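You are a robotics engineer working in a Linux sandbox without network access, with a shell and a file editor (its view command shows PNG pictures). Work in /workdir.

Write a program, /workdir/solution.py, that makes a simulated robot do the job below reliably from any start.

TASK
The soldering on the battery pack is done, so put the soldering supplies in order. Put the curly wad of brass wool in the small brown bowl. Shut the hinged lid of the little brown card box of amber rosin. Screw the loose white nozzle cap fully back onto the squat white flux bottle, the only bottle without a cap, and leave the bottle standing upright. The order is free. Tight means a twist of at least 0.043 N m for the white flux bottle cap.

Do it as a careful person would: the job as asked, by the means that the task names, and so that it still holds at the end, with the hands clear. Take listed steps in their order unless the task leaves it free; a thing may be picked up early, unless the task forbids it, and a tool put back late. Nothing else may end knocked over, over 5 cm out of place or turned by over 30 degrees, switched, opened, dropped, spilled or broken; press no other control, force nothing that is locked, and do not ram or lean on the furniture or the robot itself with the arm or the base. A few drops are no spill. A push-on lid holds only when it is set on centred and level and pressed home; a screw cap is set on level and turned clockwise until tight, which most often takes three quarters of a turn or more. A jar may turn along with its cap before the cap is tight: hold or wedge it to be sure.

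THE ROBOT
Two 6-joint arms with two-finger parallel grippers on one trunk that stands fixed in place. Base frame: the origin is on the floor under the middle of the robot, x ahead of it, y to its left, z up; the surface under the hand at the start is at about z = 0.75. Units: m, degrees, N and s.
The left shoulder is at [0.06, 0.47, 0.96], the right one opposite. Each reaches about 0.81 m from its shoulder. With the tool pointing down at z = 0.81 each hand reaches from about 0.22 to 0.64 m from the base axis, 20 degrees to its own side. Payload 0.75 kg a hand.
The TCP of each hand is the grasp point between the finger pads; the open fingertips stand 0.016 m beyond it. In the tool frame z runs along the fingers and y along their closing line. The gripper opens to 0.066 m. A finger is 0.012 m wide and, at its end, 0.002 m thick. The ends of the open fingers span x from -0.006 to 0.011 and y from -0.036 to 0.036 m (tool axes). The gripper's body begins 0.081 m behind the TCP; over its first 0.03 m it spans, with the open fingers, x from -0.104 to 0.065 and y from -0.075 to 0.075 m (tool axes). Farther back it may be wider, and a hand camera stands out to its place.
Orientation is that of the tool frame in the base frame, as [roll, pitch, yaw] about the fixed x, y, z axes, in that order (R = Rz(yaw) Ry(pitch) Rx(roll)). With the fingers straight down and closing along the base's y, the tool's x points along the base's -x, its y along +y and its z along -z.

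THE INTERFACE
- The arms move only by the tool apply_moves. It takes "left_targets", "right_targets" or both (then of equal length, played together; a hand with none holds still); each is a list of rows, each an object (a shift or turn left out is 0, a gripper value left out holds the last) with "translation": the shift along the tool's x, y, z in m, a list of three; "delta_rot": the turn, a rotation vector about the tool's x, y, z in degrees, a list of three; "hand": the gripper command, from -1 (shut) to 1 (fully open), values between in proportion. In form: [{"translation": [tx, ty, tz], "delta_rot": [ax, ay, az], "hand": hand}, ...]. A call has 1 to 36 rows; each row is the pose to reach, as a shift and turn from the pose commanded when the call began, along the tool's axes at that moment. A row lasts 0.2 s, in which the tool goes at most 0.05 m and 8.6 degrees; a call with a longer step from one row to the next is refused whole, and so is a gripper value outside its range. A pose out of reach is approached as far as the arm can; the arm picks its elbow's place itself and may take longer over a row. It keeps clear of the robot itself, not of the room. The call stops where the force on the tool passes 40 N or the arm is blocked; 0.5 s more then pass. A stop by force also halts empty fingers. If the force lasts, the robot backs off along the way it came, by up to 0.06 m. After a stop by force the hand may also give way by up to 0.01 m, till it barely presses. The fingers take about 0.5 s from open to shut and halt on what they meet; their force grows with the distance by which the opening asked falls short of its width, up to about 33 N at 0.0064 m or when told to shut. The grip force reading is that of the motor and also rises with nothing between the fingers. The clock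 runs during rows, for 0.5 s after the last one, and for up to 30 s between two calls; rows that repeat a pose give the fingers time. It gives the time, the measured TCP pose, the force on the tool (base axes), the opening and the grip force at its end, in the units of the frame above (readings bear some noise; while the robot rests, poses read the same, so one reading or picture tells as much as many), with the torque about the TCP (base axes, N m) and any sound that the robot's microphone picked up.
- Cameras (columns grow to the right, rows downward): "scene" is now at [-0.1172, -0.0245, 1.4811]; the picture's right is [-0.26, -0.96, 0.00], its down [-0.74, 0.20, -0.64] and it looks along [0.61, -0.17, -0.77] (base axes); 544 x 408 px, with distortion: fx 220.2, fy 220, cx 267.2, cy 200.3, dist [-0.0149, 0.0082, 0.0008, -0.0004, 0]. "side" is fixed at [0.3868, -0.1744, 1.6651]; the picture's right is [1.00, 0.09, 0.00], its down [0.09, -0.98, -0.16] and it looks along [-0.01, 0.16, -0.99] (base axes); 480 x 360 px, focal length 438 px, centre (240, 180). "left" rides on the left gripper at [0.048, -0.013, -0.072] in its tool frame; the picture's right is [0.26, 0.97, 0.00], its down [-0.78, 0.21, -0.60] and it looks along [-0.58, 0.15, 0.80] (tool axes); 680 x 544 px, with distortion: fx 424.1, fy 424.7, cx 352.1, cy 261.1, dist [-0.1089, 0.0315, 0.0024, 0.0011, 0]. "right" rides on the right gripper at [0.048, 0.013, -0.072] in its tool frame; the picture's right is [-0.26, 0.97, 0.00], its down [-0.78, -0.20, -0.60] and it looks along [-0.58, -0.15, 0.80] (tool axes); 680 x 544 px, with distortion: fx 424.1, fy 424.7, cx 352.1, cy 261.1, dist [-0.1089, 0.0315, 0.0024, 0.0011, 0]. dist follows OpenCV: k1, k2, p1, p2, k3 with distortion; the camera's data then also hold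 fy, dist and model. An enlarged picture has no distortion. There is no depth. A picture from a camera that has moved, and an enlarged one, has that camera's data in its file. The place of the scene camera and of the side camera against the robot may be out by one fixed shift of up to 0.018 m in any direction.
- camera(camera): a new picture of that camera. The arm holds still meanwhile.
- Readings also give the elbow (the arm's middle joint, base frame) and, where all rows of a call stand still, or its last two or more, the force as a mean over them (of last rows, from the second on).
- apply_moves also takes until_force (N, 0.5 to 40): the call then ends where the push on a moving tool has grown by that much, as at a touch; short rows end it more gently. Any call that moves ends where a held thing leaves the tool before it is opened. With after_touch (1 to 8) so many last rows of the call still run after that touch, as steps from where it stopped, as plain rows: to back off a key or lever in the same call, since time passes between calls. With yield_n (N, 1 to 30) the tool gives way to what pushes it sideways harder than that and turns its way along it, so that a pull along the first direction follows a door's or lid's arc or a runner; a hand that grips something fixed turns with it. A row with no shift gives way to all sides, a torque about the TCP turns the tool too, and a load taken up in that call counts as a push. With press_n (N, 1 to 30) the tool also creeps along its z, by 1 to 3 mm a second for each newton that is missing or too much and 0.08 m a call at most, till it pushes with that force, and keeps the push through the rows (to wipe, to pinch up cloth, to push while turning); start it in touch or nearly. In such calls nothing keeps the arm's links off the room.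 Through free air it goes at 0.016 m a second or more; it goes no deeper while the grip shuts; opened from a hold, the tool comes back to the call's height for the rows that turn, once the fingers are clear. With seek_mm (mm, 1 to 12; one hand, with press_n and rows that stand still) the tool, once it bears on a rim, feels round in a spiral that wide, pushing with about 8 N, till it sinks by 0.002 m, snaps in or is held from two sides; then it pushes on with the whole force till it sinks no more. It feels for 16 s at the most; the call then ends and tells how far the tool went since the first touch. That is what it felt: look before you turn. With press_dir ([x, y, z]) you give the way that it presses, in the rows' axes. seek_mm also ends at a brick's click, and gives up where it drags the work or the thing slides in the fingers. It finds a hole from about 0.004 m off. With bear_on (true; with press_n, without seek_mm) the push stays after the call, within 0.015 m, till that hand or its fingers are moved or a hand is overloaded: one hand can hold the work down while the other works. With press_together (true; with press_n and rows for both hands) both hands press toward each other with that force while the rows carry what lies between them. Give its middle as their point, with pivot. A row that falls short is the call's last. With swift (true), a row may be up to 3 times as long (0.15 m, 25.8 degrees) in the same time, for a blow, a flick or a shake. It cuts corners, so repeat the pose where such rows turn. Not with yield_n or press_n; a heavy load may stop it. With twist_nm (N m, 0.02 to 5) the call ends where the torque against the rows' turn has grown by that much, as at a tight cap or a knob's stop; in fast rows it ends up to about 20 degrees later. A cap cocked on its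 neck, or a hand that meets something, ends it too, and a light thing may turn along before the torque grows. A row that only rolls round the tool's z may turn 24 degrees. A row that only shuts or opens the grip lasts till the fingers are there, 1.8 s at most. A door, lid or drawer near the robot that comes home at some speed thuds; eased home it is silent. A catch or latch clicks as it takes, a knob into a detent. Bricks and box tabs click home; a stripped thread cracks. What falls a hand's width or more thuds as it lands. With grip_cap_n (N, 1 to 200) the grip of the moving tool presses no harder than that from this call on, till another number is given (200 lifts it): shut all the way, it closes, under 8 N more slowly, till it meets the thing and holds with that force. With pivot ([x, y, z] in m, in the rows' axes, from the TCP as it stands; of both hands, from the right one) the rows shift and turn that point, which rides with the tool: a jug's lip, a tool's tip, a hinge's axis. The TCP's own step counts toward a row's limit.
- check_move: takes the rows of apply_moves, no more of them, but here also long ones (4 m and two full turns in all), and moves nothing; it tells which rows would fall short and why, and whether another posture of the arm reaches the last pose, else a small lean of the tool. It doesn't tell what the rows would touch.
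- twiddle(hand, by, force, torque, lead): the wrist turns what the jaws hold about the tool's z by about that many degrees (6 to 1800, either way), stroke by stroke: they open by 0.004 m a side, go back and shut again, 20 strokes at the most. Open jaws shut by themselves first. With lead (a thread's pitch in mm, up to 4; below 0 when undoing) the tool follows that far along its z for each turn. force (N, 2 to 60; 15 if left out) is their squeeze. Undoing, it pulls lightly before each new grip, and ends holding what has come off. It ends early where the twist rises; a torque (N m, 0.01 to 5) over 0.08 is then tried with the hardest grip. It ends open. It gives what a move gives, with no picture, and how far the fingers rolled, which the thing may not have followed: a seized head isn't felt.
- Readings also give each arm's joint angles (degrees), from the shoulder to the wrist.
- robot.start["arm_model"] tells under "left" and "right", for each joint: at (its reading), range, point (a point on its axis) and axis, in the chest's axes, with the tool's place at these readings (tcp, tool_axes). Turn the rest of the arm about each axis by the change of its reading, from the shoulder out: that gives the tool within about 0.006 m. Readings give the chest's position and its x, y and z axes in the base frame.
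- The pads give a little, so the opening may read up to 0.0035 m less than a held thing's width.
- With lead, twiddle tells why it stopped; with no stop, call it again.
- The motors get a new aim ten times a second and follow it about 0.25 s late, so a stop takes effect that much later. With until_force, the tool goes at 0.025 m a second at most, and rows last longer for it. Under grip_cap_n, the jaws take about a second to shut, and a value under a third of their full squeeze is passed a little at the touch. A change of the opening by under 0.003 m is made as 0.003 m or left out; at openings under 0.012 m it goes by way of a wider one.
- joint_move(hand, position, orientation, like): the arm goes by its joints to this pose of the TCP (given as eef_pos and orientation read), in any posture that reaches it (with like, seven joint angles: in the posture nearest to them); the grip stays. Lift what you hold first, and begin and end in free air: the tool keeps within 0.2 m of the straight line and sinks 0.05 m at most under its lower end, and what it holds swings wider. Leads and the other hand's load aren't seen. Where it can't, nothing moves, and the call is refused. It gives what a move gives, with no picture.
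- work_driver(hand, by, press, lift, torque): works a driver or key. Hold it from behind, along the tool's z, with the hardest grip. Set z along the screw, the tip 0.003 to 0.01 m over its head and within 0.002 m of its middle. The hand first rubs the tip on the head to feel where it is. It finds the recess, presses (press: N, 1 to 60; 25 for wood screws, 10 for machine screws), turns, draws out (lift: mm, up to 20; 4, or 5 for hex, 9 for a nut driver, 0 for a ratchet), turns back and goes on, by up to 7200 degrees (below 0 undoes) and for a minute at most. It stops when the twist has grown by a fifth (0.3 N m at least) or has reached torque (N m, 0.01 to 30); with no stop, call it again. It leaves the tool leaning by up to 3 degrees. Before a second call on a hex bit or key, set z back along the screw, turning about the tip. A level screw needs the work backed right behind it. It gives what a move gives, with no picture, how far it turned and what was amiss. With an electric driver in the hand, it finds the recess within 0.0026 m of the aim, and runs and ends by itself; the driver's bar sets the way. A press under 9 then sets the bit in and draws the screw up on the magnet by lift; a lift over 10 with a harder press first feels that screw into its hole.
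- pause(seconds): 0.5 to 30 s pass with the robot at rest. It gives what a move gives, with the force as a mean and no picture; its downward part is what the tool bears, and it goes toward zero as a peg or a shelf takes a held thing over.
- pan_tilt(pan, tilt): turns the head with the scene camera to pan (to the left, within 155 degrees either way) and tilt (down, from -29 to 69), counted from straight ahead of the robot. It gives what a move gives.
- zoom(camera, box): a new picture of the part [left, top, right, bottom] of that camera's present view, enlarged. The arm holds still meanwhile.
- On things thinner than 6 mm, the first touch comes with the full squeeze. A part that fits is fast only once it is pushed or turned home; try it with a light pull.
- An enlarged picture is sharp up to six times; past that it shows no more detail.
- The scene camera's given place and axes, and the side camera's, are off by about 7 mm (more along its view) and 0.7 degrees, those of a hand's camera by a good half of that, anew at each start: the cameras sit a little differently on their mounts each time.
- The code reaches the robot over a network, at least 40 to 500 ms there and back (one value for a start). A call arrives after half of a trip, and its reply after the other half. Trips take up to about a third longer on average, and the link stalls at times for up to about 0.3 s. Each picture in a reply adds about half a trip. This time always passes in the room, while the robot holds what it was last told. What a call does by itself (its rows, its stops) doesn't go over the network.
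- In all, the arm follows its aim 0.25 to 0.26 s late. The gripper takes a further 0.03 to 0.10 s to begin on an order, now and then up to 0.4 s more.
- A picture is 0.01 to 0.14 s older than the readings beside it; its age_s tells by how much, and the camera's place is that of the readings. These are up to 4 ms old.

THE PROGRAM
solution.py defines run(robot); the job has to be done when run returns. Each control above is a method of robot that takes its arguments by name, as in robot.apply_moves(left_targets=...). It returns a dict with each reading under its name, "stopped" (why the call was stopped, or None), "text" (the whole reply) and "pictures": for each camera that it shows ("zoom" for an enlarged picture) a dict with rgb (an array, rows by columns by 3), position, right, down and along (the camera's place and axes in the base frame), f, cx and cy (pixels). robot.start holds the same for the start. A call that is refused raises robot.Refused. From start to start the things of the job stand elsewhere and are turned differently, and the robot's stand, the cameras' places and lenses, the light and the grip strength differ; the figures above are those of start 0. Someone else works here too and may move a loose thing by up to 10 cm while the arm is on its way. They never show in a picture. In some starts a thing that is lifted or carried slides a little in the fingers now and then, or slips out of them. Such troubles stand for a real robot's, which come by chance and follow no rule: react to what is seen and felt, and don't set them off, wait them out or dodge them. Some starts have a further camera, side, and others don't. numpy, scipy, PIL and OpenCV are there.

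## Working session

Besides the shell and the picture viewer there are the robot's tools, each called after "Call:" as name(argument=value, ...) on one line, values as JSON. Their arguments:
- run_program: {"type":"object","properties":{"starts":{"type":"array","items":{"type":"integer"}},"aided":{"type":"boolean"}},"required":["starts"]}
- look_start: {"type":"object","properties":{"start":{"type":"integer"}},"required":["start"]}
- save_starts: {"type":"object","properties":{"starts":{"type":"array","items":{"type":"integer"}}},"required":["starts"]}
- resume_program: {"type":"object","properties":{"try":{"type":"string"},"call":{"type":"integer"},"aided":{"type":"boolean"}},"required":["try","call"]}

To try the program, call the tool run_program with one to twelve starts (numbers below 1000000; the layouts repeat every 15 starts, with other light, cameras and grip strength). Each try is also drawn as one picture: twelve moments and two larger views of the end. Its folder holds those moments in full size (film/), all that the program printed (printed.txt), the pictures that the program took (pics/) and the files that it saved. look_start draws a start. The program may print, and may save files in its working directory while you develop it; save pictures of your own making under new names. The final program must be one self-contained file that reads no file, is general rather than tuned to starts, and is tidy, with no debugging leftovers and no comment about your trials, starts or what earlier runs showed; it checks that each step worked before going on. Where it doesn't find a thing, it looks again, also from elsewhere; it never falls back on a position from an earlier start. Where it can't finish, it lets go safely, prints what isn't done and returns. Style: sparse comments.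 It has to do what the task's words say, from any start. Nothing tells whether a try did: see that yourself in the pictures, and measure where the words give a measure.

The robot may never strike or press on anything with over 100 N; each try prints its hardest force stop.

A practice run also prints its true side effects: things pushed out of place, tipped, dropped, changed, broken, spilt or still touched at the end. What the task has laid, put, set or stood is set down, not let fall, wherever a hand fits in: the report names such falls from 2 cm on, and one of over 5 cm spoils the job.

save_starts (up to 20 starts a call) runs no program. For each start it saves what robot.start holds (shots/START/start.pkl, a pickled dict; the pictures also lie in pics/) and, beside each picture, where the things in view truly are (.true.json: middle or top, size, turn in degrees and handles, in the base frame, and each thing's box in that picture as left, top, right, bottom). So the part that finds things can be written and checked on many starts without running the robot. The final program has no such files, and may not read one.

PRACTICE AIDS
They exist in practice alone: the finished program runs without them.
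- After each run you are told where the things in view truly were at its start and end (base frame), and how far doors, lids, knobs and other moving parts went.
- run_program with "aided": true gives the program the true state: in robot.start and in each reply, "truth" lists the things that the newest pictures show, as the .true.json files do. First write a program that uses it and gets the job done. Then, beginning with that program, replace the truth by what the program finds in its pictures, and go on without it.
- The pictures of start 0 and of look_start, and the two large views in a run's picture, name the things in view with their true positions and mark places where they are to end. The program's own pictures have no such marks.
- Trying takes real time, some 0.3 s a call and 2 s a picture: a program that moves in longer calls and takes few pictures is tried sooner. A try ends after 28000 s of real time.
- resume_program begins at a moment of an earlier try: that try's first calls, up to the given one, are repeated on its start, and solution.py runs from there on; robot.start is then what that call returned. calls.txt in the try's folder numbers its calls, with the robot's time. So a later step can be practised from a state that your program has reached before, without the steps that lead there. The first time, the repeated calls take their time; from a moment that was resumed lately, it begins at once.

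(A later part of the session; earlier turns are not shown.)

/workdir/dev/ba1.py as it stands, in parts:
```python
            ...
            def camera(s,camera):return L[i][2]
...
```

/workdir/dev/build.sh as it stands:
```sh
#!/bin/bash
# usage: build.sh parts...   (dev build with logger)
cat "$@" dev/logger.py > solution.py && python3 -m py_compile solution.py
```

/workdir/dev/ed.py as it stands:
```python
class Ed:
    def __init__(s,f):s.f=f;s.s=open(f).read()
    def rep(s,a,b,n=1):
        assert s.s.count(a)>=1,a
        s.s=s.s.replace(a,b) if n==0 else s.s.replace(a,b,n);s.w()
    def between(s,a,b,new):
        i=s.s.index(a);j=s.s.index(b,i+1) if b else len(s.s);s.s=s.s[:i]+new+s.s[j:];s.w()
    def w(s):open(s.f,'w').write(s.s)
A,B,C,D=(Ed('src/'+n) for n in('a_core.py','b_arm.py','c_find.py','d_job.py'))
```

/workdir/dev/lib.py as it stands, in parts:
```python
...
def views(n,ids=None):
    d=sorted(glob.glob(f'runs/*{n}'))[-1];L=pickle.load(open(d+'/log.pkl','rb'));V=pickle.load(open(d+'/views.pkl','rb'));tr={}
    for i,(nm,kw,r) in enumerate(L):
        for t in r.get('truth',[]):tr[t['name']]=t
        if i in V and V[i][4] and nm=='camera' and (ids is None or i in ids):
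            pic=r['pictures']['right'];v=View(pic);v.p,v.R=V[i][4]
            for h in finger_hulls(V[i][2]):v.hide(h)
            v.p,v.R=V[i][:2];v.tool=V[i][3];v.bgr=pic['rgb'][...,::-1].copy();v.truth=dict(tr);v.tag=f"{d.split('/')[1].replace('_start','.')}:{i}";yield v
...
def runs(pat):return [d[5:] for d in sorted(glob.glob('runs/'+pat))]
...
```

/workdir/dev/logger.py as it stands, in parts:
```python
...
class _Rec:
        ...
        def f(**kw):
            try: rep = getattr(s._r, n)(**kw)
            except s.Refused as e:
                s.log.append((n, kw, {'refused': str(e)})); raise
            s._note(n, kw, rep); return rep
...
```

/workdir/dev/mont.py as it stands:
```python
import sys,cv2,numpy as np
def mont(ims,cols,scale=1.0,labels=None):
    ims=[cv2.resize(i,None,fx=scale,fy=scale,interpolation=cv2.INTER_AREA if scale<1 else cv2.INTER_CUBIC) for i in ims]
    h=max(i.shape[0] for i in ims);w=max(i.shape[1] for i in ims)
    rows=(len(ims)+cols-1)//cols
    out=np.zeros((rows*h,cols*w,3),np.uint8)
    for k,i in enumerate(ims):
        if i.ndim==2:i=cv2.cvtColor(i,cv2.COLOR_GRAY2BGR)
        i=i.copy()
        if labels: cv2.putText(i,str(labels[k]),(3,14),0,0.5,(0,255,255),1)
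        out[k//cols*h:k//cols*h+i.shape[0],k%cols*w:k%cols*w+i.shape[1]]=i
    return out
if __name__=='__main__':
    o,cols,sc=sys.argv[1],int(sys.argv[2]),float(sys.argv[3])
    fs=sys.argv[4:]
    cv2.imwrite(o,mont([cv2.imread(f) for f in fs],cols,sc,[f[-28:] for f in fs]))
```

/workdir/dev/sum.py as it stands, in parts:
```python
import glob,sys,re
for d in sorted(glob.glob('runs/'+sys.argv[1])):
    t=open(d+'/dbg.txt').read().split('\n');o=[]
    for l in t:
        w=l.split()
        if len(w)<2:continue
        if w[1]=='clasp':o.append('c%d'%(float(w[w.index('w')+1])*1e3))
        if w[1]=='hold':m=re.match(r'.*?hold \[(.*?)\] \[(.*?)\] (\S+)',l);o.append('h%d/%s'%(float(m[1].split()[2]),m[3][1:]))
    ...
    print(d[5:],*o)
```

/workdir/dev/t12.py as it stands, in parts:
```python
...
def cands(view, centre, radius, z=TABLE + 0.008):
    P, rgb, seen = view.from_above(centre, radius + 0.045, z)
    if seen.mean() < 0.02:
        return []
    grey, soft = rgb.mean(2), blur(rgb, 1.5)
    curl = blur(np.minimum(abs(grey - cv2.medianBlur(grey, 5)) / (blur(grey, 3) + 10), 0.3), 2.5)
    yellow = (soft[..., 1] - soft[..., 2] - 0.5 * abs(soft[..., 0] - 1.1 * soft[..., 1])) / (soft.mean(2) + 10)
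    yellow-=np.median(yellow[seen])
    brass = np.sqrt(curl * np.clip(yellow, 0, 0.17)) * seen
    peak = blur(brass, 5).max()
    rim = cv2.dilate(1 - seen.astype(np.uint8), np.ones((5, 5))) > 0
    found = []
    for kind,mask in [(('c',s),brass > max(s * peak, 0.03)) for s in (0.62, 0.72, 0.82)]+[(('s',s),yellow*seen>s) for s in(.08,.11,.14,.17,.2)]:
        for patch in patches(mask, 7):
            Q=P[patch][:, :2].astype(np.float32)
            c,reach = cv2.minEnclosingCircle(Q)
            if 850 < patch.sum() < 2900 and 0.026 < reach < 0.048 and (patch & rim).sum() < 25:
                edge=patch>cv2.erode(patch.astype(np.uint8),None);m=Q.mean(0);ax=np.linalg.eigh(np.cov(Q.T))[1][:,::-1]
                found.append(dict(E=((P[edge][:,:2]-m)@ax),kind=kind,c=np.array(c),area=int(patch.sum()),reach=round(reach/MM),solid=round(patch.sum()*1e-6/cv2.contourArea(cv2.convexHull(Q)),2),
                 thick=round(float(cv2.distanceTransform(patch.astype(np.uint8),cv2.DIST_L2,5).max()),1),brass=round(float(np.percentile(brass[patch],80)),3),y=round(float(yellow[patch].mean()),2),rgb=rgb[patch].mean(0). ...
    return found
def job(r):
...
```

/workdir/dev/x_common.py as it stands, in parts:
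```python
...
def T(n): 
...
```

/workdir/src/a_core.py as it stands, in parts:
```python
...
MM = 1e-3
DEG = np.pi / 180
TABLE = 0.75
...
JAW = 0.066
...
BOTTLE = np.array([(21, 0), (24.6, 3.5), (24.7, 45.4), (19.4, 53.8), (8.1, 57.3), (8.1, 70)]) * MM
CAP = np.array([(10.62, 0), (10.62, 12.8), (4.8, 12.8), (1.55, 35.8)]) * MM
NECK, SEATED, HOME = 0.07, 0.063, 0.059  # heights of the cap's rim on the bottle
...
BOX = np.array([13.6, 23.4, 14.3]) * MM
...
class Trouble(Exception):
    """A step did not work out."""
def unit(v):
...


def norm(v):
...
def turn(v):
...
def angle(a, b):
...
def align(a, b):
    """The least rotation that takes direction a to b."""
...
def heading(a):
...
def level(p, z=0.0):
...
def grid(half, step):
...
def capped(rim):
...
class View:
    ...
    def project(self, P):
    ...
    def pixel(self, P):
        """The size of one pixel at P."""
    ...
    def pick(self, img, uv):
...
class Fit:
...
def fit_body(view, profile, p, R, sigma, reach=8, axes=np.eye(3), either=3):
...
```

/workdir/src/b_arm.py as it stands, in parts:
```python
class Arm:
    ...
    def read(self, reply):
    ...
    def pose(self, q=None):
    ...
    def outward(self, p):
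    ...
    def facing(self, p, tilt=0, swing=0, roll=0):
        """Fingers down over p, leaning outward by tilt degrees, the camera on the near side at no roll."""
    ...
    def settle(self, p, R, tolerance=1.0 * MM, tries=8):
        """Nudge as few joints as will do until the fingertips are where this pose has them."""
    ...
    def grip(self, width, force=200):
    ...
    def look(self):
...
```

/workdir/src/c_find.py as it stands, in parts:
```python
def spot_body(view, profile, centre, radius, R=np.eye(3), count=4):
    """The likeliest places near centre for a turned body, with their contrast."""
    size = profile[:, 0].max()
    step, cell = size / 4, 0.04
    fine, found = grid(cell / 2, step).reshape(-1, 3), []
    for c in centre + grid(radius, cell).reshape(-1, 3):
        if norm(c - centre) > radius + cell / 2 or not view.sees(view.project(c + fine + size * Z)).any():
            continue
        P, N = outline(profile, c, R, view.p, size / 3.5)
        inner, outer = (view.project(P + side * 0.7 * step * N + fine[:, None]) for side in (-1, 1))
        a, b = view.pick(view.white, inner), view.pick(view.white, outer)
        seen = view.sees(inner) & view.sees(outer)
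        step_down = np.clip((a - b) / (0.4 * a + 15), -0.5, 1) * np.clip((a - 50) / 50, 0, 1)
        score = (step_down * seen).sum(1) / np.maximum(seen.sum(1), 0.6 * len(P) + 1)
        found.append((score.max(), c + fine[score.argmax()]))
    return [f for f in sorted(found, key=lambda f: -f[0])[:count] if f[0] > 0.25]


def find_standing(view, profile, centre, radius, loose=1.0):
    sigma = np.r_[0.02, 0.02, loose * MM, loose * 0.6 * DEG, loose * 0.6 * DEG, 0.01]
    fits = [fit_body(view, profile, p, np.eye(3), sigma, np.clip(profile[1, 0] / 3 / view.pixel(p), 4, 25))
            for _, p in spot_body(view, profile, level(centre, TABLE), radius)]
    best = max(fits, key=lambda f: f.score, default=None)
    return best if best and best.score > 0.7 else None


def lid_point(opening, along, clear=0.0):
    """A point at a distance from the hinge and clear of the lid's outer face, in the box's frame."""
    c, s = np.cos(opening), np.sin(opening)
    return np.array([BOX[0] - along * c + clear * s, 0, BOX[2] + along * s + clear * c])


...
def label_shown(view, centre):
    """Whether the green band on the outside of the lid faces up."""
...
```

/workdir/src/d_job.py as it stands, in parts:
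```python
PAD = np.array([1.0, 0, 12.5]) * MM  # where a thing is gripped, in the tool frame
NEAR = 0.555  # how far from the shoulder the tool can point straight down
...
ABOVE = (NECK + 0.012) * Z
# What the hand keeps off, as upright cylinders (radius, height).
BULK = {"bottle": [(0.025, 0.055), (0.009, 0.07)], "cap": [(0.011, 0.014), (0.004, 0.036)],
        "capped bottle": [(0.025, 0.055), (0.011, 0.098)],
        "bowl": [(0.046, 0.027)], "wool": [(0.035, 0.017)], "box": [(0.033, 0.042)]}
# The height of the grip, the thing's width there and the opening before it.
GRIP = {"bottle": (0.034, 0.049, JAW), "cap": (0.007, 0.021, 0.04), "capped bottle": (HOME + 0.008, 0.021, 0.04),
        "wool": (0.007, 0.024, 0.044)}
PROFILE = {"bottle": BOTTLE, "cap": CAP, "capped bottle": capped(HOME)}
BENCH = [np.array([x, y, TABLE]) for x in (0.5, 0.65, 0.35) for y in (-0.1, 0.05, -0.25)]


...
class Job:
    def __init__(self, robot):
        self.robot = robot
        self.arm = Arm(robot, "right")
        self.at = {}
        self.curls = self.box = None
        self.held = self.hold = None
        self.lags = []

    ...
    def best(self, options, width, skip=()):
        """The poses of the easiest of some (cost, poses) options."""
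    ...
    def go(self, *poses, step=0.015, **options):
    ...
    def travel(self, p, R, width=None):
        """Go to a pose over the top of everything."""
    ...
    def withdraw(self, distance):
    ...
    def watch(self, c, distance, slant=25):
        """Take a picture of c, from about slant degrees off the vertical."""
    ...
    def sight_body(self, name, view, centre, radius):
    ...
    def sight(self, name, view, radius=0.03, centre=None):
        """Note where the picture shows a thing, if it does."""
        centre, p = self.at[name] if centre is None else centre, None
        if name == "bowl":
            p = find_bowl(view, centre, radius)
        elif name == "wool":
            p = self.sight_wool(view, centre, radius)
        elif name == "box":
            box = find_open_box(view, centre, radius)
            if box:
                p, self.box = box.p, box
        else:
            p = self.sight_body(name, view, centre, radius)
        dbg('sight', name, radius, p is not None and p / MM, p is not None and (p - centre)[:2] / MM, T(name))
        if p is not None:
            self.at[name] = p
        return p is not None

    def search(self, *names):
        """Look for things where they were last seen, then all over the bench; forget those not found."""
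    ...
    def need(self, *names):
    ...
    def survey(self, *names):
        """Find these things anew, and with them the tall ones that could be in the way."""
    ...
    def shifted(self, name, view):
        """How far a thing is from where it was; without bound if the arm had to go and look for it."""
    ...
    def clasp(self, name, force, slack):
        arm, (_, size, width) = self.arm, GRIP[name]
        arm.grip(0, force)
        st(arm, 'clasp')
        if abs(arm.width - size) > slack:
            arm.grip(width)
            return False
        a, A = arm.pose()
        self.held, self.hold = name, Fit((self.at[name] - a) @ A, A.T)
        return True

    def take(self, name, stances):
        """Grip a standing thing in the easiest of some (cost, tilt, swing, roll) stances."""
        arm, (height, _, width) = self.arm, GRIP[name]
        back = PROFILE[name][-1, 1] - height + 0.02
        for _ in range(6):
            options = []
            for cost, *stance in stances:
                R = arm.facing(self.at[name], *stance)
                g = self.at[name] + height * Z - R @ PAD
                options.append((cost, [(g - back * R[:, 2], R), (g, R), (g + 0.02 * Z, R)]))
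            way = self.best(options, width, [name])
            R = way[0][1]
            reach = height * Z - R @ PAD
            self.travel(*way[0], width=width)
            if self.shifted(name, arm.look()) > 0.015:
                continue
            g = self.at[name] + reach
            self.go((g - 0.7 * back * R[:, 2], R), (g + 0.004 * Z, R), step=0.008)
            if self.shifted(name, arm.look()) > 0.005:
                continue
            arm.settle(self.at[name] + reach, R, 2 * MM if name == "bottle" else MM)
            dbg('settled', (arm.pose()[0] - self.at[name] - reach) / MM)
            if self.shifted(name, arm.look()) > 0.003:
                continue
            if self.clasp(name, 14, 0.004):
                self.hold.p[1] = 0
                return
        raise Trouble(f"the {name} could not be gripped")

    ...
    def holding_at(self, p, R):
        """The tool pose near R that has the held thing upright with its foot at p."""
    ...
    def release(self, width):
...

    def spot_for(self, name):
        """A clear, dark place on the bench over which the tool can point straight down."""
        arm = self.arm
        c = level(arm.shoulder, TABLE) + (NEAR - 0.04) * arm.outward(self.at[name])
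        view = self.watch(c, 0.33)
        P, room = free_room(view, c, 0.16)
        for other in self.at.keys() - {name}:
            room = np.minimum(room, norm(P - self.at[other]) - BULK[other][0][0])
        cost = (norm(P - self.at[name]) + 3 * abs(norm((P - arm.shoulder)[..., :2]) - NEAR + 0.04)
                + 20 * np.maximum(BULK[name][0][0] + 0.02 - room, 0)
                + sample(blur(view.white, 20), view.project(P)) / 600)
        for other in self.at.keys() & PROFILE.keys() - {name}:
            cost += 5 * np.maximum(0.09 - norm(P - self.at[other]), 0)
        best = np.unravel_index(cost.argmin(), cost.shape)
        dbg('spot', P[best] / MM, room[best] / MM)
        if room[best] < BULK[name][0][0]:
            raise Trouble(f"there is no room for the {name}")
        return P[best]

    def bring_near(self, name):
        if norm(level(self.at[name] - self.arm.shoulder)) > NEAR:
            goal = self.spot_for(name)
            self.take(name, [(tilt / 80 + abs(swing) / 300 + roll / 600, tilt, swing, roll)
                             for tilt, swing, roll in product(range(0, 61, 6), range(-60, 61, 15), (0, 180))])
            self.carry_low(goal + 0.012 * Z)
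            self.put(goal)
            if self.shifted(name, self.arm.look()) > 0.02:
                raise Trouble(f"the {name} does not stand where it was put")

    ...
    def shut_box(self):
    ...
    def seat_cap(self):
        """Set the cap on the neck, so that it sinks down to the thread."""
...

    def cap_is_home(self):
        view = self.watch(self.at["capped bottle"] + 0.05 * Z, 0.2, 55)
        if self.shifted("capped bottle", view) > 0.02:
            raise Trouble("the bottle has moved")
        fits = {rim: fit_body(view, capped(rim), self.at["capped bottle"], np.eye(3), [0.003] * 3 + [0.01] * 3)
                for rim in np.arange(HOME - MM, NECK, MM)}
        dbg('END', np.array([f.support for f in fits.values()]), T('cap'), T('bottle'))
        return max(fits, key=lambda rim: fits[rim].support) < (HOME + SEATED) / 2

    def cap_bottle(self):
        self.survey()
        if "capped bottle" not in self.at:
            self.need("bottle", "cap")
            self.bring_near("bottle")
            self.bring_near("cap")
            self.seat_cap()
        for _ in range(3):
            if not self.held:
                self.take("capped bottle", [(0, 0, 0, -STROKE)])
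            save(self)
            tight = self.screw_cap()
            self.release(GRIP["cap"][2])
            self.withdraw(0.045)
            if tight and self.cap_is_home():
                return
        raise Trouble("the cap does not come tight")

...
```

View /workdir/view/a.png

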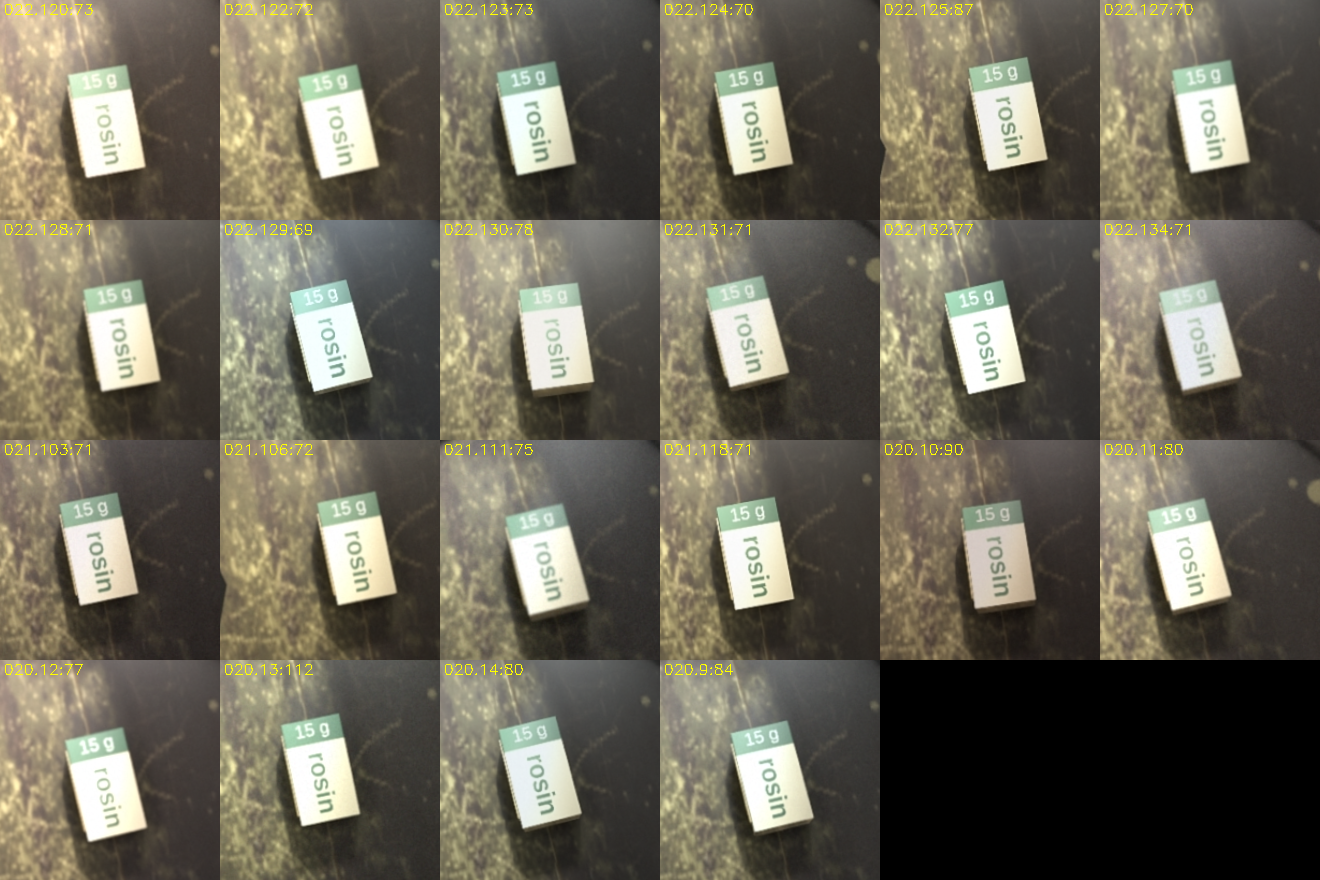

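```bash
cd /workdir; python3 - <<'E'
exec(open('dev/ed.py').read())
C.between("def label_shown","def brassiness",'''def label_shown(view, box):
    """Whether the white label on the outside of the lid covers the box."""
    top = view.project(box.p + (grid(0.7, 0.1) + Z) * BOX @ box.R.T)
    r, _, b = np.median(view.pick(view.rgb, top), (0, 1))
    bench = np.median(view.pick(view.white, view.project(box.p + grid(0.045, 0.003))))
    dbg('label', float(b / r), float(min(r, b) / bench))
    return b > 0.7 * r and min(r, b) > 1.45 * bench


''')
D.between("    def shut_box","                    self.survey(\"box\")\n                    continue",'''    def shut_box(self):
        self.survey(*([] if self.box else ["box"]))
        pressed = False
        for _ in range(5):
            view = self.watch(self.box.p, 0.22, 0)
            if not self.sight("box", view, 0.1, self.box.p):
                if not label_shown(view, self.box):
''')
E
sed -i "s/if w\[1\]=='label':.*/if w[1]=='label':o.append('L'+'\/'.join(w[2:]))/" dev/sum.py
cat > dev/t15.py <<'E'
exec(open('dev/lib.py').read())
import re
dbg=lambda *a:print(*np.round(a[1:],2),end=' | ')
for r in runs('022*')+runs('021*')+runs('020*'):
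    t=open('runs/'+r+'/dbg.txt').read();ids=[int(a) for a in re.findall(r'\[(\d+)\] label',t)][:1]
    m=re.findall(r'\[(\d+)\] sight box 0.1 \[(.*?)\]',t)[0];box=Fit(np.array(m[1].split(),float)*MM,np.eye(3))
    for v in views(r,ids+[int(m[0])]):label_shown(v,box)
    print(r)
E
python3 dev/t15.py; cat dev/state.sh; grep -E "hold|saved" runs/022_start120/dbg.txt runs/022_start134/dbg.txt| cut -c1-60; cat > solution.py <<'E'
def run(robot):
    robot.apply_moves(right_targets=[{"hand":0.2}]*8)
    for k in range(3):
        r=robot.camera(camera='right')
        print([(t['centre'],t['yaw'],t['tilt']) for t in r['truth'] if t['name'].endswith('bottle cap')]);robot.pause(seconds=3)
E
```

```text
0.41 1.13 | 0.95 2.38 | 022_start120
0.36 1.15 | 0.95 2.65 | 022_start122
0.21 0.71 | 0.94 2.66 | 022_start123
0.2 0.79 | 0.86 2.76 | 022_start124
0.27 0.91 | 0.89 2.72 | 022_start125
0.28 0.89 | 0.92 2.53 | 022_start127
0.27 0.84 | 0.87 2.57 | 022_start128
0.33 0.9 | 1.05 2.36 | 022_start129
0.34 0.97 | 0.96 2.32 | 022_start130
0.26 0.86 | 0.92 2.44 | 022_start131
0.31 1.04 | 0.97 2.68 | 022_start132
0.39 0.99 | 0.97 2.31 | 022_start134
0.23 0.82 | 0.88 2.74 | 021_start103
0.22 0.73 | 0.82 2.55 | 021_start106
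0.18 0.62 | 0.92 2.52 | 021_start111
0.27 0.89 | 0.89 2.65 | 021_start118
0.22 0.78 | 0.85 2.57 | 020_start10
0.19 0.65 | 0.93 2.52 | 020_start11
0.2 0.63 | 0.96 2.61 | 020_start12
0.21 0.71 | 0.91 2.59 | 020_start13
0.29 0.83 | 0.97 2.54 | 020_start14
0.33 1.0 | 020_start6
0.19 0.68 | 0.94 2.54 | 020_start9
#!/bin/bash
echo "_STATE='$(base64 -w0 $1)'" > dev/state.py
runs/022_start120/dbg.txt:[0] saved
runs/022_start120/dbg.txt:[19] saved
runs/022_start120/dbg.txt:[48] saved
runs/022_start120/dbg.txt:[73] saved
runs/022_start120/dbg.txt:[90] hold [18.91 -0.06 45.17] [-28
runs/022_start120/dbg.txt:[112] hold [-0.28 -0.08 18.62] [ 1
runs/022_start120/dbg.txt:[132] hold [ 0.51 -0.06 18.42] [  
runs/022_start120/dbg.txt:[141] saved
runs/022_start120/dbg.txt:[171] saved
runs/022_start134/dbg.txt:[0] saved
runs/022_start134/dbg.txt:[19] saved
runs/022_start134/dbg.txt:[46] saved
runs/022_start134/dbg.txt:[71] saved
runs/022_start134/dbg.txt:[90] hold [18.57 -0.2  57.77] [-24
runs/022_start134/dbg.txt:[112] hold [ 2.21 -0.11 19.39] [-1
runs/022_start134/dbg.txt:[133] hold [ 1.03  0.12 20.13] [  
runs/022_start134/dbg.txt:[146] saved
runs/022_start134/dbg.txt:[177] saved
```

```bash
cd /workdir; sed -i 's/return b > 0.7 \* r and min(r, b) > 1.45 \* bench/return b > 0.62 * r and min(r, b) > 1.6 * bench/' src/c_find.py; sed -n '124,134p' runs/022_start120/calls.txt | cut -c1-100;  sed -n '126,135p' runs/022_start134/calls.txt | cut -c1-100
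```

```text
124 178.1 s camera
125 179.2 s apply_moves
126 181.0 s apply_moves
127 181.8 s apply_moves
128 183.2 s apply_moves
129 185.0 s apply_moves
130 188.7 s apply_moves
131 189.5 s apply_moves
132 189.6 s camera
133 191.7 s apply_moves
134 191.8 s camera
126 199.2 s apply_moves
127 201.1 s apply_moves
128 202.0 s apply_moves
129 202.9 s apply_moves
130 204.9 s apply_moves
131 208.2 s apply_moves
132 209.2 s apply_moves
133 209.3 s camera
134 211.7 s apply_moves
135 211.9 s camera
```

Call:
resume_program(try="022_start120", call=129, aided=true)

```text
start 120: the program ran to its end; ended at 199 s after 7 calls; force stops 0; side effects: none; picture: runs/023_start120/film.png
truly, at the start (base frame, m): brass wool wad middle [0.479, -0.039, 0.758], turned 97.0 degrees; brown scrap bowl middle [0.516, -0.245, 0.764], turned -114.0 degrees; rosin box lid middle [0.469, 0.07, 0.779], turned to 110.0 degrees (shut 0.0, open 140.0); white flux bottle middle [0.567, -0.031, 0.785], turned 132.0 degrees; red balance wire middle [0.281, 0.131, 0.798]; white balance wire middle [0.272, 0.115, 0.797]; yellow balance wire middle [0.278, 0.14, 0.795]; red power lead middle [0.225, 0.112, 0.79]; bare battery pack middle [0.297, 0.124, 0.773], turned -106.0 degrees; iron switch middle [0.304, -0.115, 0.773], turned to -12.0 degrees (shut -12.0, open 12.0); work lamp head middle [0.512, 0.244, 0.919], turned to -0.0 degrees (shut -35.0, open 35.0); grey power lead middle [0.359, 0.191, 0.779]; soldering iron middle [0.328, -0.067, 0.76], turned -118.0 degrees; solder wire middle [0.413, 0.192, 0.78]; tweezers leg middle [0.287, 0.237, 0.754], turned to -0.0 degrees (shut 0.0, open 5.0); steel tweezers middle [0.287, 0.251, 0.754], turned -69.0 degrees
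truly, at the end (base frame, m): brass wool wad middle [0.519, -0.248, 0.772], turned 85.0 degrees; brown scrap bowl middle [0.519, -0.244, 0.764], turned -113.0 degrees; rosin box lid middle [0.448, 0.07, 0.765], turned to -0.0 degrees (shut 0.0, open 140.0); white flux bottle middle [0.447, -0.122, 0.785], turned 164.0 degrees; white flux bottle cap middle [0.509, -0.175, 0.768], turned -93.0 degrees; combination pliers middle [0.352, -0.251, 0.758], turned -90.0 degrees; iron switch middle [0.304, -0.115, 0.773], turned to -12.0 degrees (shut -12.0, open 12.0); soldering iron middle [0.328, -0.067, 0.76], turned -118.0 degrees; pliers handle middle [0.325, -0.273, 0.758], turned to 0.0 degrees (shut 0.0, open 32.0); glue gun trigger middle [0.694, -0.038, 0.763], turned to -0.0 degrees (shut 0.0, open 20.0); mint pen cup middle [0.755, -0.195, 0.796], turned -90.0 degrees; glue gun middle [0.693, -0.033, 0.763], turned -98.0 degrees; rosin box middle [0.45, 0.07, 0.757], turned -90.0 degrees; work lamp head middle [0.512, 0.244, 0.919], turned to -0.0 degrees (shut -35.0, open 35.0); aluminium heat sink middle [0.755, -0.305, 0.764], turned -78.0 degrees; plywood slat middle [0.559, 0.094, 0.752], turned -90.0 degrees
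truly, parts that move: rosin box lid turns from 0 (shut) to 140 (open) degrees: 110 at the start, -0 to 110 on the way, -0 at the end; iron switch turns from -12 (shut) to 12 (open) degrees: -12 at the start, -12 to -12 on the way, -12 at the end; work lamp head turns from -35 (shut) to 35 (open) degrees: -0 at the start, -0 to -0 on the way, -0 at the end; tweezers leg turns from 0 (shut) to 5 (open) degrees: -0 at the start, -0 to -0 on the way, -0 at the end; pliers handle turns from 0 (shut) to 32 (open) degrees: 0 at the start, 0 to 0 on the way, 0 at the end; glue gun trigger turns from 0 (shut) to 20 (open) degrees: -0 at the start, -0 to -0 on the way, -0 at the end
[([0.509, -0.175, 0.768], -93.0, 0)]
[([0.509, -0.175, 0.768], -93.0, 0)]
[([0.509, -0.175, 0.768], -93.0, 0)]
```

Call:
resume_program(try="022_start134", call=133, aided=true)

```text
start 134: the program ran to its end; ended at 224 s after 7 calls; force stops 0; side effects: flux bottle/cap tipped; picture: runs/024_start134/film.png
truly, at the start (base frame, m): brass wool wad middle [0.51, -0.103, 0.758], turned 13.0 degrees; brown scrap bowl middle [0.549, -0.26, 0.764], turned -4.0 degrees; rosin box lid middle [0.519, 0.07, 0.779], turned to 110.0 degrees (shut 0.0, open 140.0); white flux bottle middle [0.603, -0.043, 0.785], turned 107.0 degrees; red balance wire middle [0.331, 0.131, 0.798]; white balance wire middle [0.322, 0.115, 0.797]; yellow balance wire middle [0.328, 0.14, 0.795]; iron switch middle [0.354, -0.115, 0.773], turned to -12.0 degrees (shut -12.0, open 12.0); red power lead middle [0.275, 0.112, 0.79]; combination pliers middle [0.402, -0.251, 0.758], turned -90.0 degrees; pliers handle middle [0.374, -0.273, 0.758], turned to 0.0 degrees (shut 0.0, open 32.0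); bare battery pack middle [0.347, 0.124, 0.773], turned -106.0 degrees; soldering iron middle [0.378, -0.067, 0.76], turned -118.0 degrees; grey power lead middle [0.409, 0.191, 0.779]; work lamp head middle [0.562, 0.243, 0.919], turned to -0.0 degrees (shut -35.0, open 35.0); solder wire middle [0.463, 0.192, 0.78]
truly, at the end (base frame, m): brass wool wad middle [0.55, -0.262, 0.769], turned -33.0 degrees; brown scrap bowl middle [0.549, -0.261, 0.764], turned -4.0 degrees; rosin box lid middle [0.496, 0.069, 0.765], turned to -0.0 degrees (shut 0.0, open 140.0); white flux bottle middle [0.458, -0.132, 0.785], turned 96.0 degrees; white flux bottle cap middle [0.416, -0.197, 0.76], turned 104.0 degrees; iron switch middle [0.354, -0.115, 0.773], turned to -12.0 degrees (shut -12.0, open 12.0); soldering iron middle [0.378, -0.067, 0.76], turned -118.0 degrees; combination pliers middle [0.402, -0.251, 0.758], turned -90.0 degrees; pliers handle middle [0.374, -0.273, 0.758], turned to 0.0 degrees (shut 0.0, open 32.0); rosin box middle [0.498, 0.069, 0.757], turned -90.0 degrees; iron cord middle [0.381, -0.344, 0.683]; white balance wire middle [0.322, 0.115, 0.797]; bare battery pack middle [0.347, 0.124, 0.773], turned -106.0 degrees; red balance wire middle [0.331, 0.131, 0.798]; yellow balance wire middle [0.328, 0.14, 0.795]; plywood slat middle [0.609, 0.094, 0.752], turned -90.0 degrees
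truly, parts that move: rosin box lid turns from 0 (shut) to 140 (open) degrees: 110 at the start, -0 to 110 on the way, -0 at the end; iron switch turns from -12 (shut) to 12 (open) degrees: -12 at the start, -12 to -12 on the way, -12 at the end; pliers handle turns from 0 (shut) to 32 (open) degrees: 0 at the start, 0 to 0 on the way, 0 at the end; work lamp head turns from -35 (shut) to 35 (open) degrees: -0 at the start, -0 to -0 on the way, -0 at the end; tweezers leg turns from 0 (shut) to 5 (open) degrees: -0 at the start, -0 to -0 on the way, -0 at the end; glue gun trigger turns from 0 (shut) to 20 (open) degrees: -0 at the start, -0 to -0 on the way, -0 at the end
[([0.416, -0.197, 0.76], 104.0, 90)]
[([0.416, -0.197, 0.76], 104.0, 90)]
[([0.416, -0.197, 0.76], 104.0, 90)]
```

```bash
cd /workdir; python3 - <<'E'
exec(open('dev/ed.py').read())
C.between("def find_standing","def lid_point",'''def find_body(view, profile, centre, radius, axes, sigma):
    """The best fit near centre of a turned body whose axis is near one of those given."""
    places = [(score, p, align(Z, axis)) for axis in axes
              for score, p in spot_body(view, profile, centre, radius, align(Z, axis)) if score > 0.25]
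    fits = [fit_body(view, profile, p, R, sigma, np.clip(profile[1, 0] / 3 / view.pixel(p), 4, 25))
            for _, p, R in sorted(places, key=lambda f: -f[0])[:3 + len(axes)]]
    return max((f for f in fits if f.score > 0.7), key=lambda f: f.score, default=None)


def find_standing(view, profile, centre, radius, loose):
    sigma = np.r_[0.02, 0.02, loose * MM, loose * 0.6 * DEG, loose * 0.6 * DEG, 0.01]
    return find_body(view, profile, level(centre, TABLE), radius, [Z], sigma)


def find_lying(view, profile, centre, radius):
    return find_body(view, profile, level(centre, TABLE + profile[1, 0]), radius,
                     [heading(a * DEG) for a in range(0, 360, 20)], [0.02, 0.02, MM, 0.01, 0.01, 0.3])


''')
C.rep("radius, R=np.eye(3), count=4):\n    \"\"\"The likeliest places near centre for a turned body, with their contrast.","radius, R):\n    \"\"\"The likeliest place for a turned body in each cell near centre, with its contrast.")
C.rep("    return [f for f in sorted(found, key=lambda f: -f[0])[:count] if f[0] > 0.25]","    return found")
D.between("BULK = {","BENCH = ",'''BULK = {"bottle": [(0.025, 0.055), (0.009, 0.07)], "cap": [(0.011, 0.014), (0.004, 0.036)],
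        "capped bottle": [(0.025, 0.055), (0.011, 0.098)],
        "lying bottle": [(0.07, 0.05)], "lying cap": [(0.036, 0.021)],
        "bowl": [(0.046, 0.027)], "wool": [(0.035, 0.017)], "box": [(0.033, 0.042)]}
# The height of the grip, the thing's width there and the opening before it.
GRIP = {"bottle": (0.034, 0.049, JAW), "cap": (0.007, 0.021, 0.04), "capped bottle": (HOME + 0.008, 0.021, 0.04),
        "lying bottle": (0.028, 0.049, JAW), "lying cap": (0.007, 0.021, 0.034), "wool": (0.007, 0.024, 0.044)}
PROFILE = {"bottle": BOTTLE, "cap": CAP, "capped bottle": capped(HOME), "lying bottle": BOTTLE, "lying cap": CAP}
''')
D.rep("        self.at = {}\n","        self.at, self.axis = {}, {}\n")
D.rep('''        else:
            p = self.sight_body(''','''        elif name.startswith("lying"):
            fit = find_lying(view, PROFILE[name], centre, radius)
            if fit:
                dbg('lying', fit.score, fit.axis)
                p, self.axis[name] = fit.p, fit.axis
        else:
            p = self.sight_body(''')
D.rep("Fit((self.at[name] - a) @ A, A.T)","Fit((self.at[name] - a) @ A, A.T @ align(Z, self.axis.get(name, Z)))")
D.between("    def take(self","            if self.clasp(name, 14",'''    def take(self, name, stances):
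        """Grip the bottle or the cap in the easiest of some (cost, tilt, swing, roll) stances."""
        arm, (height, _, width) = self.arm, GRIP[name]
        back = PROFILE[name][-1, 1] - height + 0.02

        def grasp(R, behind=0.0, above=0.0):
            return self.at[name] + height * self.axis.get(name, Z) - R @ (PAD + behind * Z) + above * Z, R

        self.need(name)
        for _ in range(6):
            options = []
            for cost, *stance in stances:
                R = arm.facing(self.at[name], *stance)
                options.append((cost, [grasp(R, back), grasp(R), grasp(R, above=0.02)]))
            p, R = self.best(options, width, [name])[0]
            self.travel(p, R, width)
            if self.shifted(name, arm.look()) > 0.015:
                continue
            self.go(grasp(R, 0.7 * back), grasp(R, above=0.004), step=0.008)
            if self.shifted(name, arm.look()) > 0.005:
                continue
            arm.settle(*grasp(R), 2 * MM if width == JAW else MM)
            dbg('settled', (arm.pose()[0] - grasp(R)[0]) / MM)
            if self.shifted(name, arm.look()) > 0.003:
                continue
''')
D.between("    def bring_near","            goal = self.spot_for",'''    def take_lying(self, name):
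        """Grip a lying thing across its axis, with the hand leaning toward its top as far as may be."""
        axis, stances = self.axis[name], []
        for tilt, swing in product(range(0, 46, 5), range(-90, 91, 10)):
            R = self.arm.facing(self.at[name], tilt, swing)
            x, y, z = axis @ R
            sideways = abs(unit(np.cross(axis, R[:, 2]))[2])
            if sideways < 0.3:
                stances += [(3 + 4 * z + 4 * sideways, tilt, swing, np.arctan2(y, x) / DEG + flip) for flip in (0, 180)]
        self.take(name, stances)

    def stand_up(self, name):
        """Set a fallen thing on its foot, or else lay it so that the next grip can."""
        arm, lying = self.arm, "lying " + name
        for _ in range(3):
            self.search(lying)
            self.need(lying)
            goal = self.spot_for(name, self.at[lying])
            self.take_lying(lying)
            self.held, self.at[name] = name, self.at.pop(lying)
            leans = [arm.facing(goal, *stance) for stance in product(range(15, 56, 4), range(-60, 61, 15), (0, 180))]
            spins = [turn(spin * DEG * Z) @ arm.pose()[1] for spin in range(0, 360, 15)]
            options = []
            for R in leans + spins:
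                axis = R @ self.hold.axis
                p = goal + PROFILE[name][1, 0] * norm(axis[:2]) * Z - R @ self.hold.p
                if angle(axis, Z) < 32 * DEG:
                    options.append((4 * angle(axis, Z), [(p + 0.02 * Z, R), (p, R)]))
                elif abs(axis[2]) < 0.05:
                    options.append((8 + 3 * axis @ arm.outward(goal), [(p + 0.02 * Z, R), (p, R)]))
            above, down = self.best(options, arm.width)
            self.travel(*above)
            self.go(down, step=0.004)
            dbg('stand', down[1] @ self.hold.axis, arm.look() and T(name))
            self.release(GRIP[name][2])
            self.withdraw(BULK[name][-1][1])
            if self.sight(name, self.watch(goal, 0.22), 0.05):
                return
            self.at[lying] = self.at.pop(name)
        raise Trouble(f"the {name} cannot be stood up")

    def far(self, name):
        return norm(level(self.at[name] - self.arm.shoulder)) > NEAR

    def bring_near(self, name):
        if name not in self.at:
            self.stand_up(name)
        if self.far(name):
''')
D.rep("goal = self.spot_for(name)\n","goal = self.spot_for(name, self.at[name])\n")
D.rep("def spot_for(self, name):","def spot_for(self, name, origin):")
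D.rep("(NEAR - 0.04) * arm.outward(self.at[name])","(NEAR - 0.04) * arm.outward(origin)")
D.rep("cost = (norm(P - self.at[name]) + 3","cost = (norm(P - origin) + 3")
D.rep('''        for other in self.at.keys() - {name}:
            room''','''        others = self.at.keys() - {name, "lying " + name}
        for other in others:
            room''')
D.rep("for other in self.at.keys() & PROFILE.keys() - {name}:","for other in others & PROFILE.keys():")
D.between("    def cap_is_home","        for _ in range(3):\n            if not self.held",'''    def cap_height(self):
        """How high on the bottle the cap's rim is; without bound if the neck is bare."""
        name = "bottle" if "bottle" in self.at else "capped bottle"
        view = self.watch(self.at[name] + 0.05 * Z, 0.2, 55)
        if self.shifted(name, view) > 0.02:
            raise Trouble("the bottle has moved")
        p = self.at.pop(name)
        shapes = {np.inf: BOTTLE, **{rim: capped(rim) for rim in np.arange(HOME - MM, NECK, MM)}}
        rim = max(shapes, key=lambda rim: fit_body(view, shapes[rim], p, np.eye(3), [0.003] * 3 + [0.01] * 3).support)
        dbg('END', rim / MM, T('cap'), T('bottle'))
        self.at["bottle" if rim > NECK else "capped bottle"] = p
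        return rim

    def cap_bottle(self):
        self.survey()
        if "capped bottle" in self.at and self.far("capped bottle"):
            self.at["bottle"] = self.at.pop("capped bottle")
        if "capped bottle" not in self.at:
            self.bring_near("bottle")
        if "cap" in self.at or self.cap_height() > NECK:
            self.bring_near("cap")
            self.seat_cap()
''')
D.rep("if tight and self.cap_is_home():","if tight and self.cap_height() < (HOME + SEATED) / 2:")
D.rep("np.arange(HOME - MM, NECK, MM)","np.arange(HOME - MM, NECK - MM / 2, MM)")
E
cat > dev/f1.py <<'E'


_gauge=Job.gauge_cap;_N_DROP=[0]
def _g2(self,R):
    _gauge(self,R)
    if _N_DROP[0]<2:
        _N_DROP[0]+=1
        a=np.random.default_rng(int(self.arm.q[0]*1e6)).uniform(0,6.3)
        self.go(self.holding_at(self.at["bottle"] + ABOVE + 0.022*heading(a), R), step=0.01)
        self.arm.grip(.035);self.held=None;raise Trouble('injected drop')
Job.gauge_cap=_g2
Job.shut_box=lambda s:None
E
dev/build.sh src/*.py dev/x_common.py dev/f1.py
```

```text
(no output)
```

Call:
run_program(starts=[134,120,122], aided=true)

```text
start 134: the program ran to its end; ended at 2357 s after 972 calls; force stops 0; side effects: flux bottle/cap tipped; picture: runs/025_start134/film.png
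truly, at the start (base frame, m): brass wool wad middle [0.51, -0.103, 0.758], turned 13.0 degrees; brown scrap bowl middle [0.549, -0.26, 0.764], turned -4.0 degrees; rosin box lid middle [0.519, 0.07, 0.779], turned to 110.0 degrees (shut 0.0, open 140.0); white flux bottle middle [0.603, -0.043, 0.785], turned 107.0 degrees; red balance wire middle [0.331, 0.131, 0.798]; white balance wire middle [0.322, 0.115, 0.797]; yellow balance wire middle [0.328, 0.14, 0.795]; iron switch middle [0.354, -0.115, 0.773], turned to -12.0 degrees (shut -12.0, open 12.0); red power lead middle [0.275, 0.112, 0.79]; combination pliers middle [0.402, -0.251, 0.758], turned -90.0 degrees; pliers handle middle [0.374, -0.273, 0.758], turned to 0.0 degrees (shut 0.0, open 32.0); bare battery pack middle [0.347, 0.124, 0.773], turned -106.0 degrees; soldering iron middle [0.378, -0.067, 0.76], turned -118.0 degrees; grey power lead middle [0.409, 0.191, 0.779]; work lamp head middle [0.562, 0.243, 0.919], turned to -0.0 degrees (shut -35.0, open 35.0); solder wire middle [0.463, 0.192, 0.78]
truly, at the end (base frame, m): brass wool wad middle [0.546, -0.256, 0.771], turned 4.0 degrees; brown scrap bowl middle [0.548, -0.259, 0.764], turned -4.0 degrees; rosin box lid middle [0.519, 0.07, 0.779], turned to 110.0 degrees (shut 0.0, open 140.0); white flux bottle middle [0.472, -0.144, 0.785], turned 62.0 degrees; combination pliers middle [0.402, -0.251, 0.758], turned -90.0 degrees; iron switch middle [0.354, -0.115, 0.773], turned to -12.0 degrees (shut -12.0, open 12.0); pliers handle middle [0.374, -0.273, 0.758], turned to 0.0 degrees (shut 0.0, open 32.0); soldering iron middle [0.378, -0.067, 0.76], turned -118.0 degrees; yellow balance wire middle [0.328, 0.14, 0.795]; red balance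 wire middle [0.331, 0.131, 0.798]; white balance wire middle [0.322, 0.115, 0.797]; work lamp head middle [0.562, 0.243, 0.919], turned to -0.0 degrees (shut -35.0, open 35.0); red power lead middle [0.275, 0.112, 0.79]; tweezers leg middle [0.337, 0.237, 0.754], turned to -0.0 degrees (shut 0.0, open 5.0); steel tweezers middle [0.337, 0.251, 0.754], turned -69.0 degrees; iron cord middle [0.381, -0.344, 0.683]
truly, parts that move: rosin box lid turns from 0 (shut) to 140 (open) degrees: 110 at the start, 110 to 110 on the way, 110 at the end; iron switch turns from -12 (shut) to 12 (open) degrees: -12 at the start, -12 to -12 on the way, -12 at the end; pliers handle turns from 0 (shut) to 32 (open) degrees: 0 at the start, 0 to 0 on the way, 0 at the end; work lamp head turns from -35 (shut) to 35 (open) degrees: -0 at the start, -0 to -0 on the way, -0 at the end; tweezers leg turns from 0 (shut) to 5 (open) degrees: -0 at the start, -0 to -0 on the way, -0 at the end; glue gun trigger turns from 0 (shut) to 20 (open) degrees: -0 at the start, -0 to -0 on the way, -0 at the end
Not done: the flux bottle is not capped (the lying cap is nowhere to be seen).

start 120: the program ran to its end; ended at 1369 s after 687 calls; force stops 0; side effects: flux bottle/cap tipped; picture: runs/025_start120/film.png
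truly, at the start (base frame, m): brass wool wad middle [0.479, -0.039, 0.758], turned 97.0 degrees; brown scrap bowl middle [0.516, -0.245, 0.764], turned -114.0 degrees; rosin box lid middle [0.469, 0.07, 0.779], turned to 110.0 degrees (shut 0.0, open 140.0); white flux bottle middle [0.567, -0.031, 0.785], turned 132.0 degrees; red balance wire middle [0.281, 0.131, 0.798]; white balance wire middle [0.272, 0.115, 0.797]; yellow balance wire middle [0.278, 0.14, 0.795]; red power lead middle [0.225, 0.112, 0.79]; bare battery pack middle [0.297, 0.124, 0.773], turned -106.0 degrees; iron switch middle [0.304, -0.115, 0.773], turned to -12.0 degrees (shut -12.0, open 12.0); work lamp head middle [0.512, 0.244, 0.919], turned to -0.0 degrees (shut -35.0, open 35.0); grey power lead middle [0.359, 0.191, 0.779]; soldering iron middle [0.328, -0.067, 0.76], turned -118.0 degrees; solder wire middle [0.413, 0.192, 0.78]; tweezers leg middle [0.287, 0.237, 0.754], turned to -0.0 degrees (shut 0.0, open 5.0); steel tweezers middle [0.287, 0.251, 0.754], turned -69.0 degrees
truly, at the end (base frame, m): brass wool wad middle [0.518, -0.249, 0.773], turned 85.0 degrees; brown scrap bowl middle [0.518, -0.245, 0.764], turned -112.0 degrees; rosin box lid middle [0.469, 0.07, 0.779], turned to 110.0 degrees (shut 0.0, open 140.0); white flux bottle middle [0.446, -0.122, 0.785], turned 163.0 degrees; white flux bottle cap middle [0.409, -0.229, 0.758], turned -80.0 degrees; combination pliers middle [0.352, -0.251, 0.758], turned -90.0 degrees; pliers handle middle [0.325, -0.273, 0.758], turned to 0.0 degrees (shut 0.0, open 32.0); iron switch middle [0.304, -0.115, 0.773], turned to -12.0 degrees (shut -12.0, open 12.0); soldering iron middle [0.328, -0.067, 0.76], turned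 -118.0 degrees; work lamp head middle [0.512, 0.244, 0.919], turned to -0.0 degrees (shut -35.0, open 35.0); yellow balance wire middle [0.278, 0.14, 0.795]; red balance wire middle [0.281, 0.131, 0.798]; white balance wire middle [0.272, 0.115, 0.797]; grey power lead middle [0.359, 0.191, 0.779]; tweezers leg middle [0.287, 0.237, 0.754], turned to -0.0 degrees (shut 0.0, open 5.0); steel tweezers middle [0.287, 0.251, 0.754], turned -69.0 degrees
truly, parts that move: rosin box lid turns from 0 (shut) to 140 (open) degrees: 110 at the start, 110 to 110 on the way, 110 at the end; iron switch turns from -12 (shut) to 12 (open) degrees: -12 at the start, -12 to -12 on the way, -12 at the end; work lamp head turns from -35 (shut) to 35 (open) degrees: -0 at the start, -0 to -0 on the way, -0 at the end; tweezers leg turns from 0 (shut) to 5 (open) degrees: -0 at the start, -0 to -0 on the way, -0 at the end; pliers handle turns from 0 (shut) to 32 (open) degrees: 0 at the start, 0 to 0 on the way, 0 at the end; glue gun trigger turns from 0 (shut) to 20 (open) degrees: -0 at the start, -0 to -0 on the way, -0 at the end
Not done: the flux bottle is not capped (the lying cap could not be gripped).

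start 122: the program ran to its end; ended at 1397 s after 705 calls; force stops 0; side effects: flux bottle/cap tipped; picture: runs/025_start122/film.png
truly, at the start (base frame, m): brass wool wad middle [0.434, -0.117, 0.758], turned -90.0 degrees; brown scrap bowl middle [0.527, -0.325, 0.764], turned 69.0 degrees; rosin box lid middle [0.469, 0.02, 0.779], turned to 110.0 degrees (shut 0.0, open 140.0); white flux bottle middle [0.516, -0.092, 0.785], turned 15.0 degrees; work lamp head middle [0.512, 0.193, 0.919], turned to -0.0 degrees (shut -35.0, open 35.0); red balance wire middle [0.281, 0.081, 0.798]; yellow balance wire middle [0.278, 0.09, 0.795]; white balance wire middle [0.272, 0.065, 0.797]; grey power lead middle [0.359, 0.141, 0.779]; bare battery pack middle [0.297, 0.074, 0.773], turned -106.0 degrees; solder wire middle [0.413, 0.142, 0.78]; red power lead middle [0.225, 0.062, 0.79]; solder spool middle [0.425, 0.14, 0.763], turned -90.0 degrees; pink wire offcut middle [0.371, 0.15, 0.751]; steel tweezers middle [0.287, 0.201, 0.754], turned -69.0 degrees; tweezers leg middle [0.287, 0.187, 0.754], turned to -0.0 degrees (shut 0.0, open 5.0)
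truly, at the end (base frame, m): brass wool wad middle [0.533, -0.323, 0.77], turned -128.0 degrees; brown scrap bowl middle [0.531, -0.325, 0.764], turned 69.0 degrees; rosin box lid middle [0.469, 0.02, 0.779], turned to 110.0 degrees (shut 0.0, open 140.0); white flux bottle middle [0.511, -0.214, 0.785], turned 13.0 degrees; iron switch middle [0.304, -0.165, 0.773], turned to -12.0 degrees (shut -12.0, open 12.0); soldering iron middle [0.328, -0.117, 0.76], turned -118.0 degrees; combination pliers middle [0.352, -0.301, 0.758], turned -90.0 degrees; pliers handle middle [0.324, -0.323, 0.758], turned to 0.0 degrees (shut 0.0, open 32.0); white flux bottle cap middle [0.397, -0.046, 0.758], turned 22.0 degrees; work lamp head middle [0.512, 0.193, 0.919], turned to -0.0 degrees (shut -35.0, open 35.0); direct socket middle [0.414, 0.382, 0.805], turned -88.0 degrees; test bulb middle [0.471, 0.454, 0.876], turned -88.0 degrees; rosin box middle [0.45, 0.02, 0.757], turned -90.0 degrees; grey spare knob middle [0.366, 0.39, 0.785], turned to -0.0 degrees (shut -135.0, open 135.0); yellow balance wire middle [0.278, 0.09, 0.795]; red balance wire middle [0.281, 0.081, 0.798]
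truly, parts that move: rosin box lid turns from 0 (shut) to 140 (open) degrees: 110 at the start, 110 to 110 on the way, 110 at the end; work lamp head turns from -35 (shut) to 35 (open) degrees: -0 at the start, -0 to -0 on the way, -0 at the end; tweezers leg turns from 0 (shut) to 5 (open) degrees: -0 at the start, -0 to -0 on the way, -0 at the end; iron switch turns from -12 (shut) to 12 (open) degrees: -12 at the start, -12 to -12 on the way, -12 at the end; pliers handle turns from 0 (shut) to 32 (open) degrees: 0 at the start, 0 to 0 on the way, 0 at the end; grey spare knob turns from -135 (shut) to 135 (open) degrees: -0 at the start, -0 to -0 on the way, -0 at the end; glue gun trigger turns from 0 (shut) to 20 (open) degrees: -0 at the start, -0 to -0 on the way, -0 at the end
Not done: the flux bottle is not capped (the lying cap could not be gripped).
```

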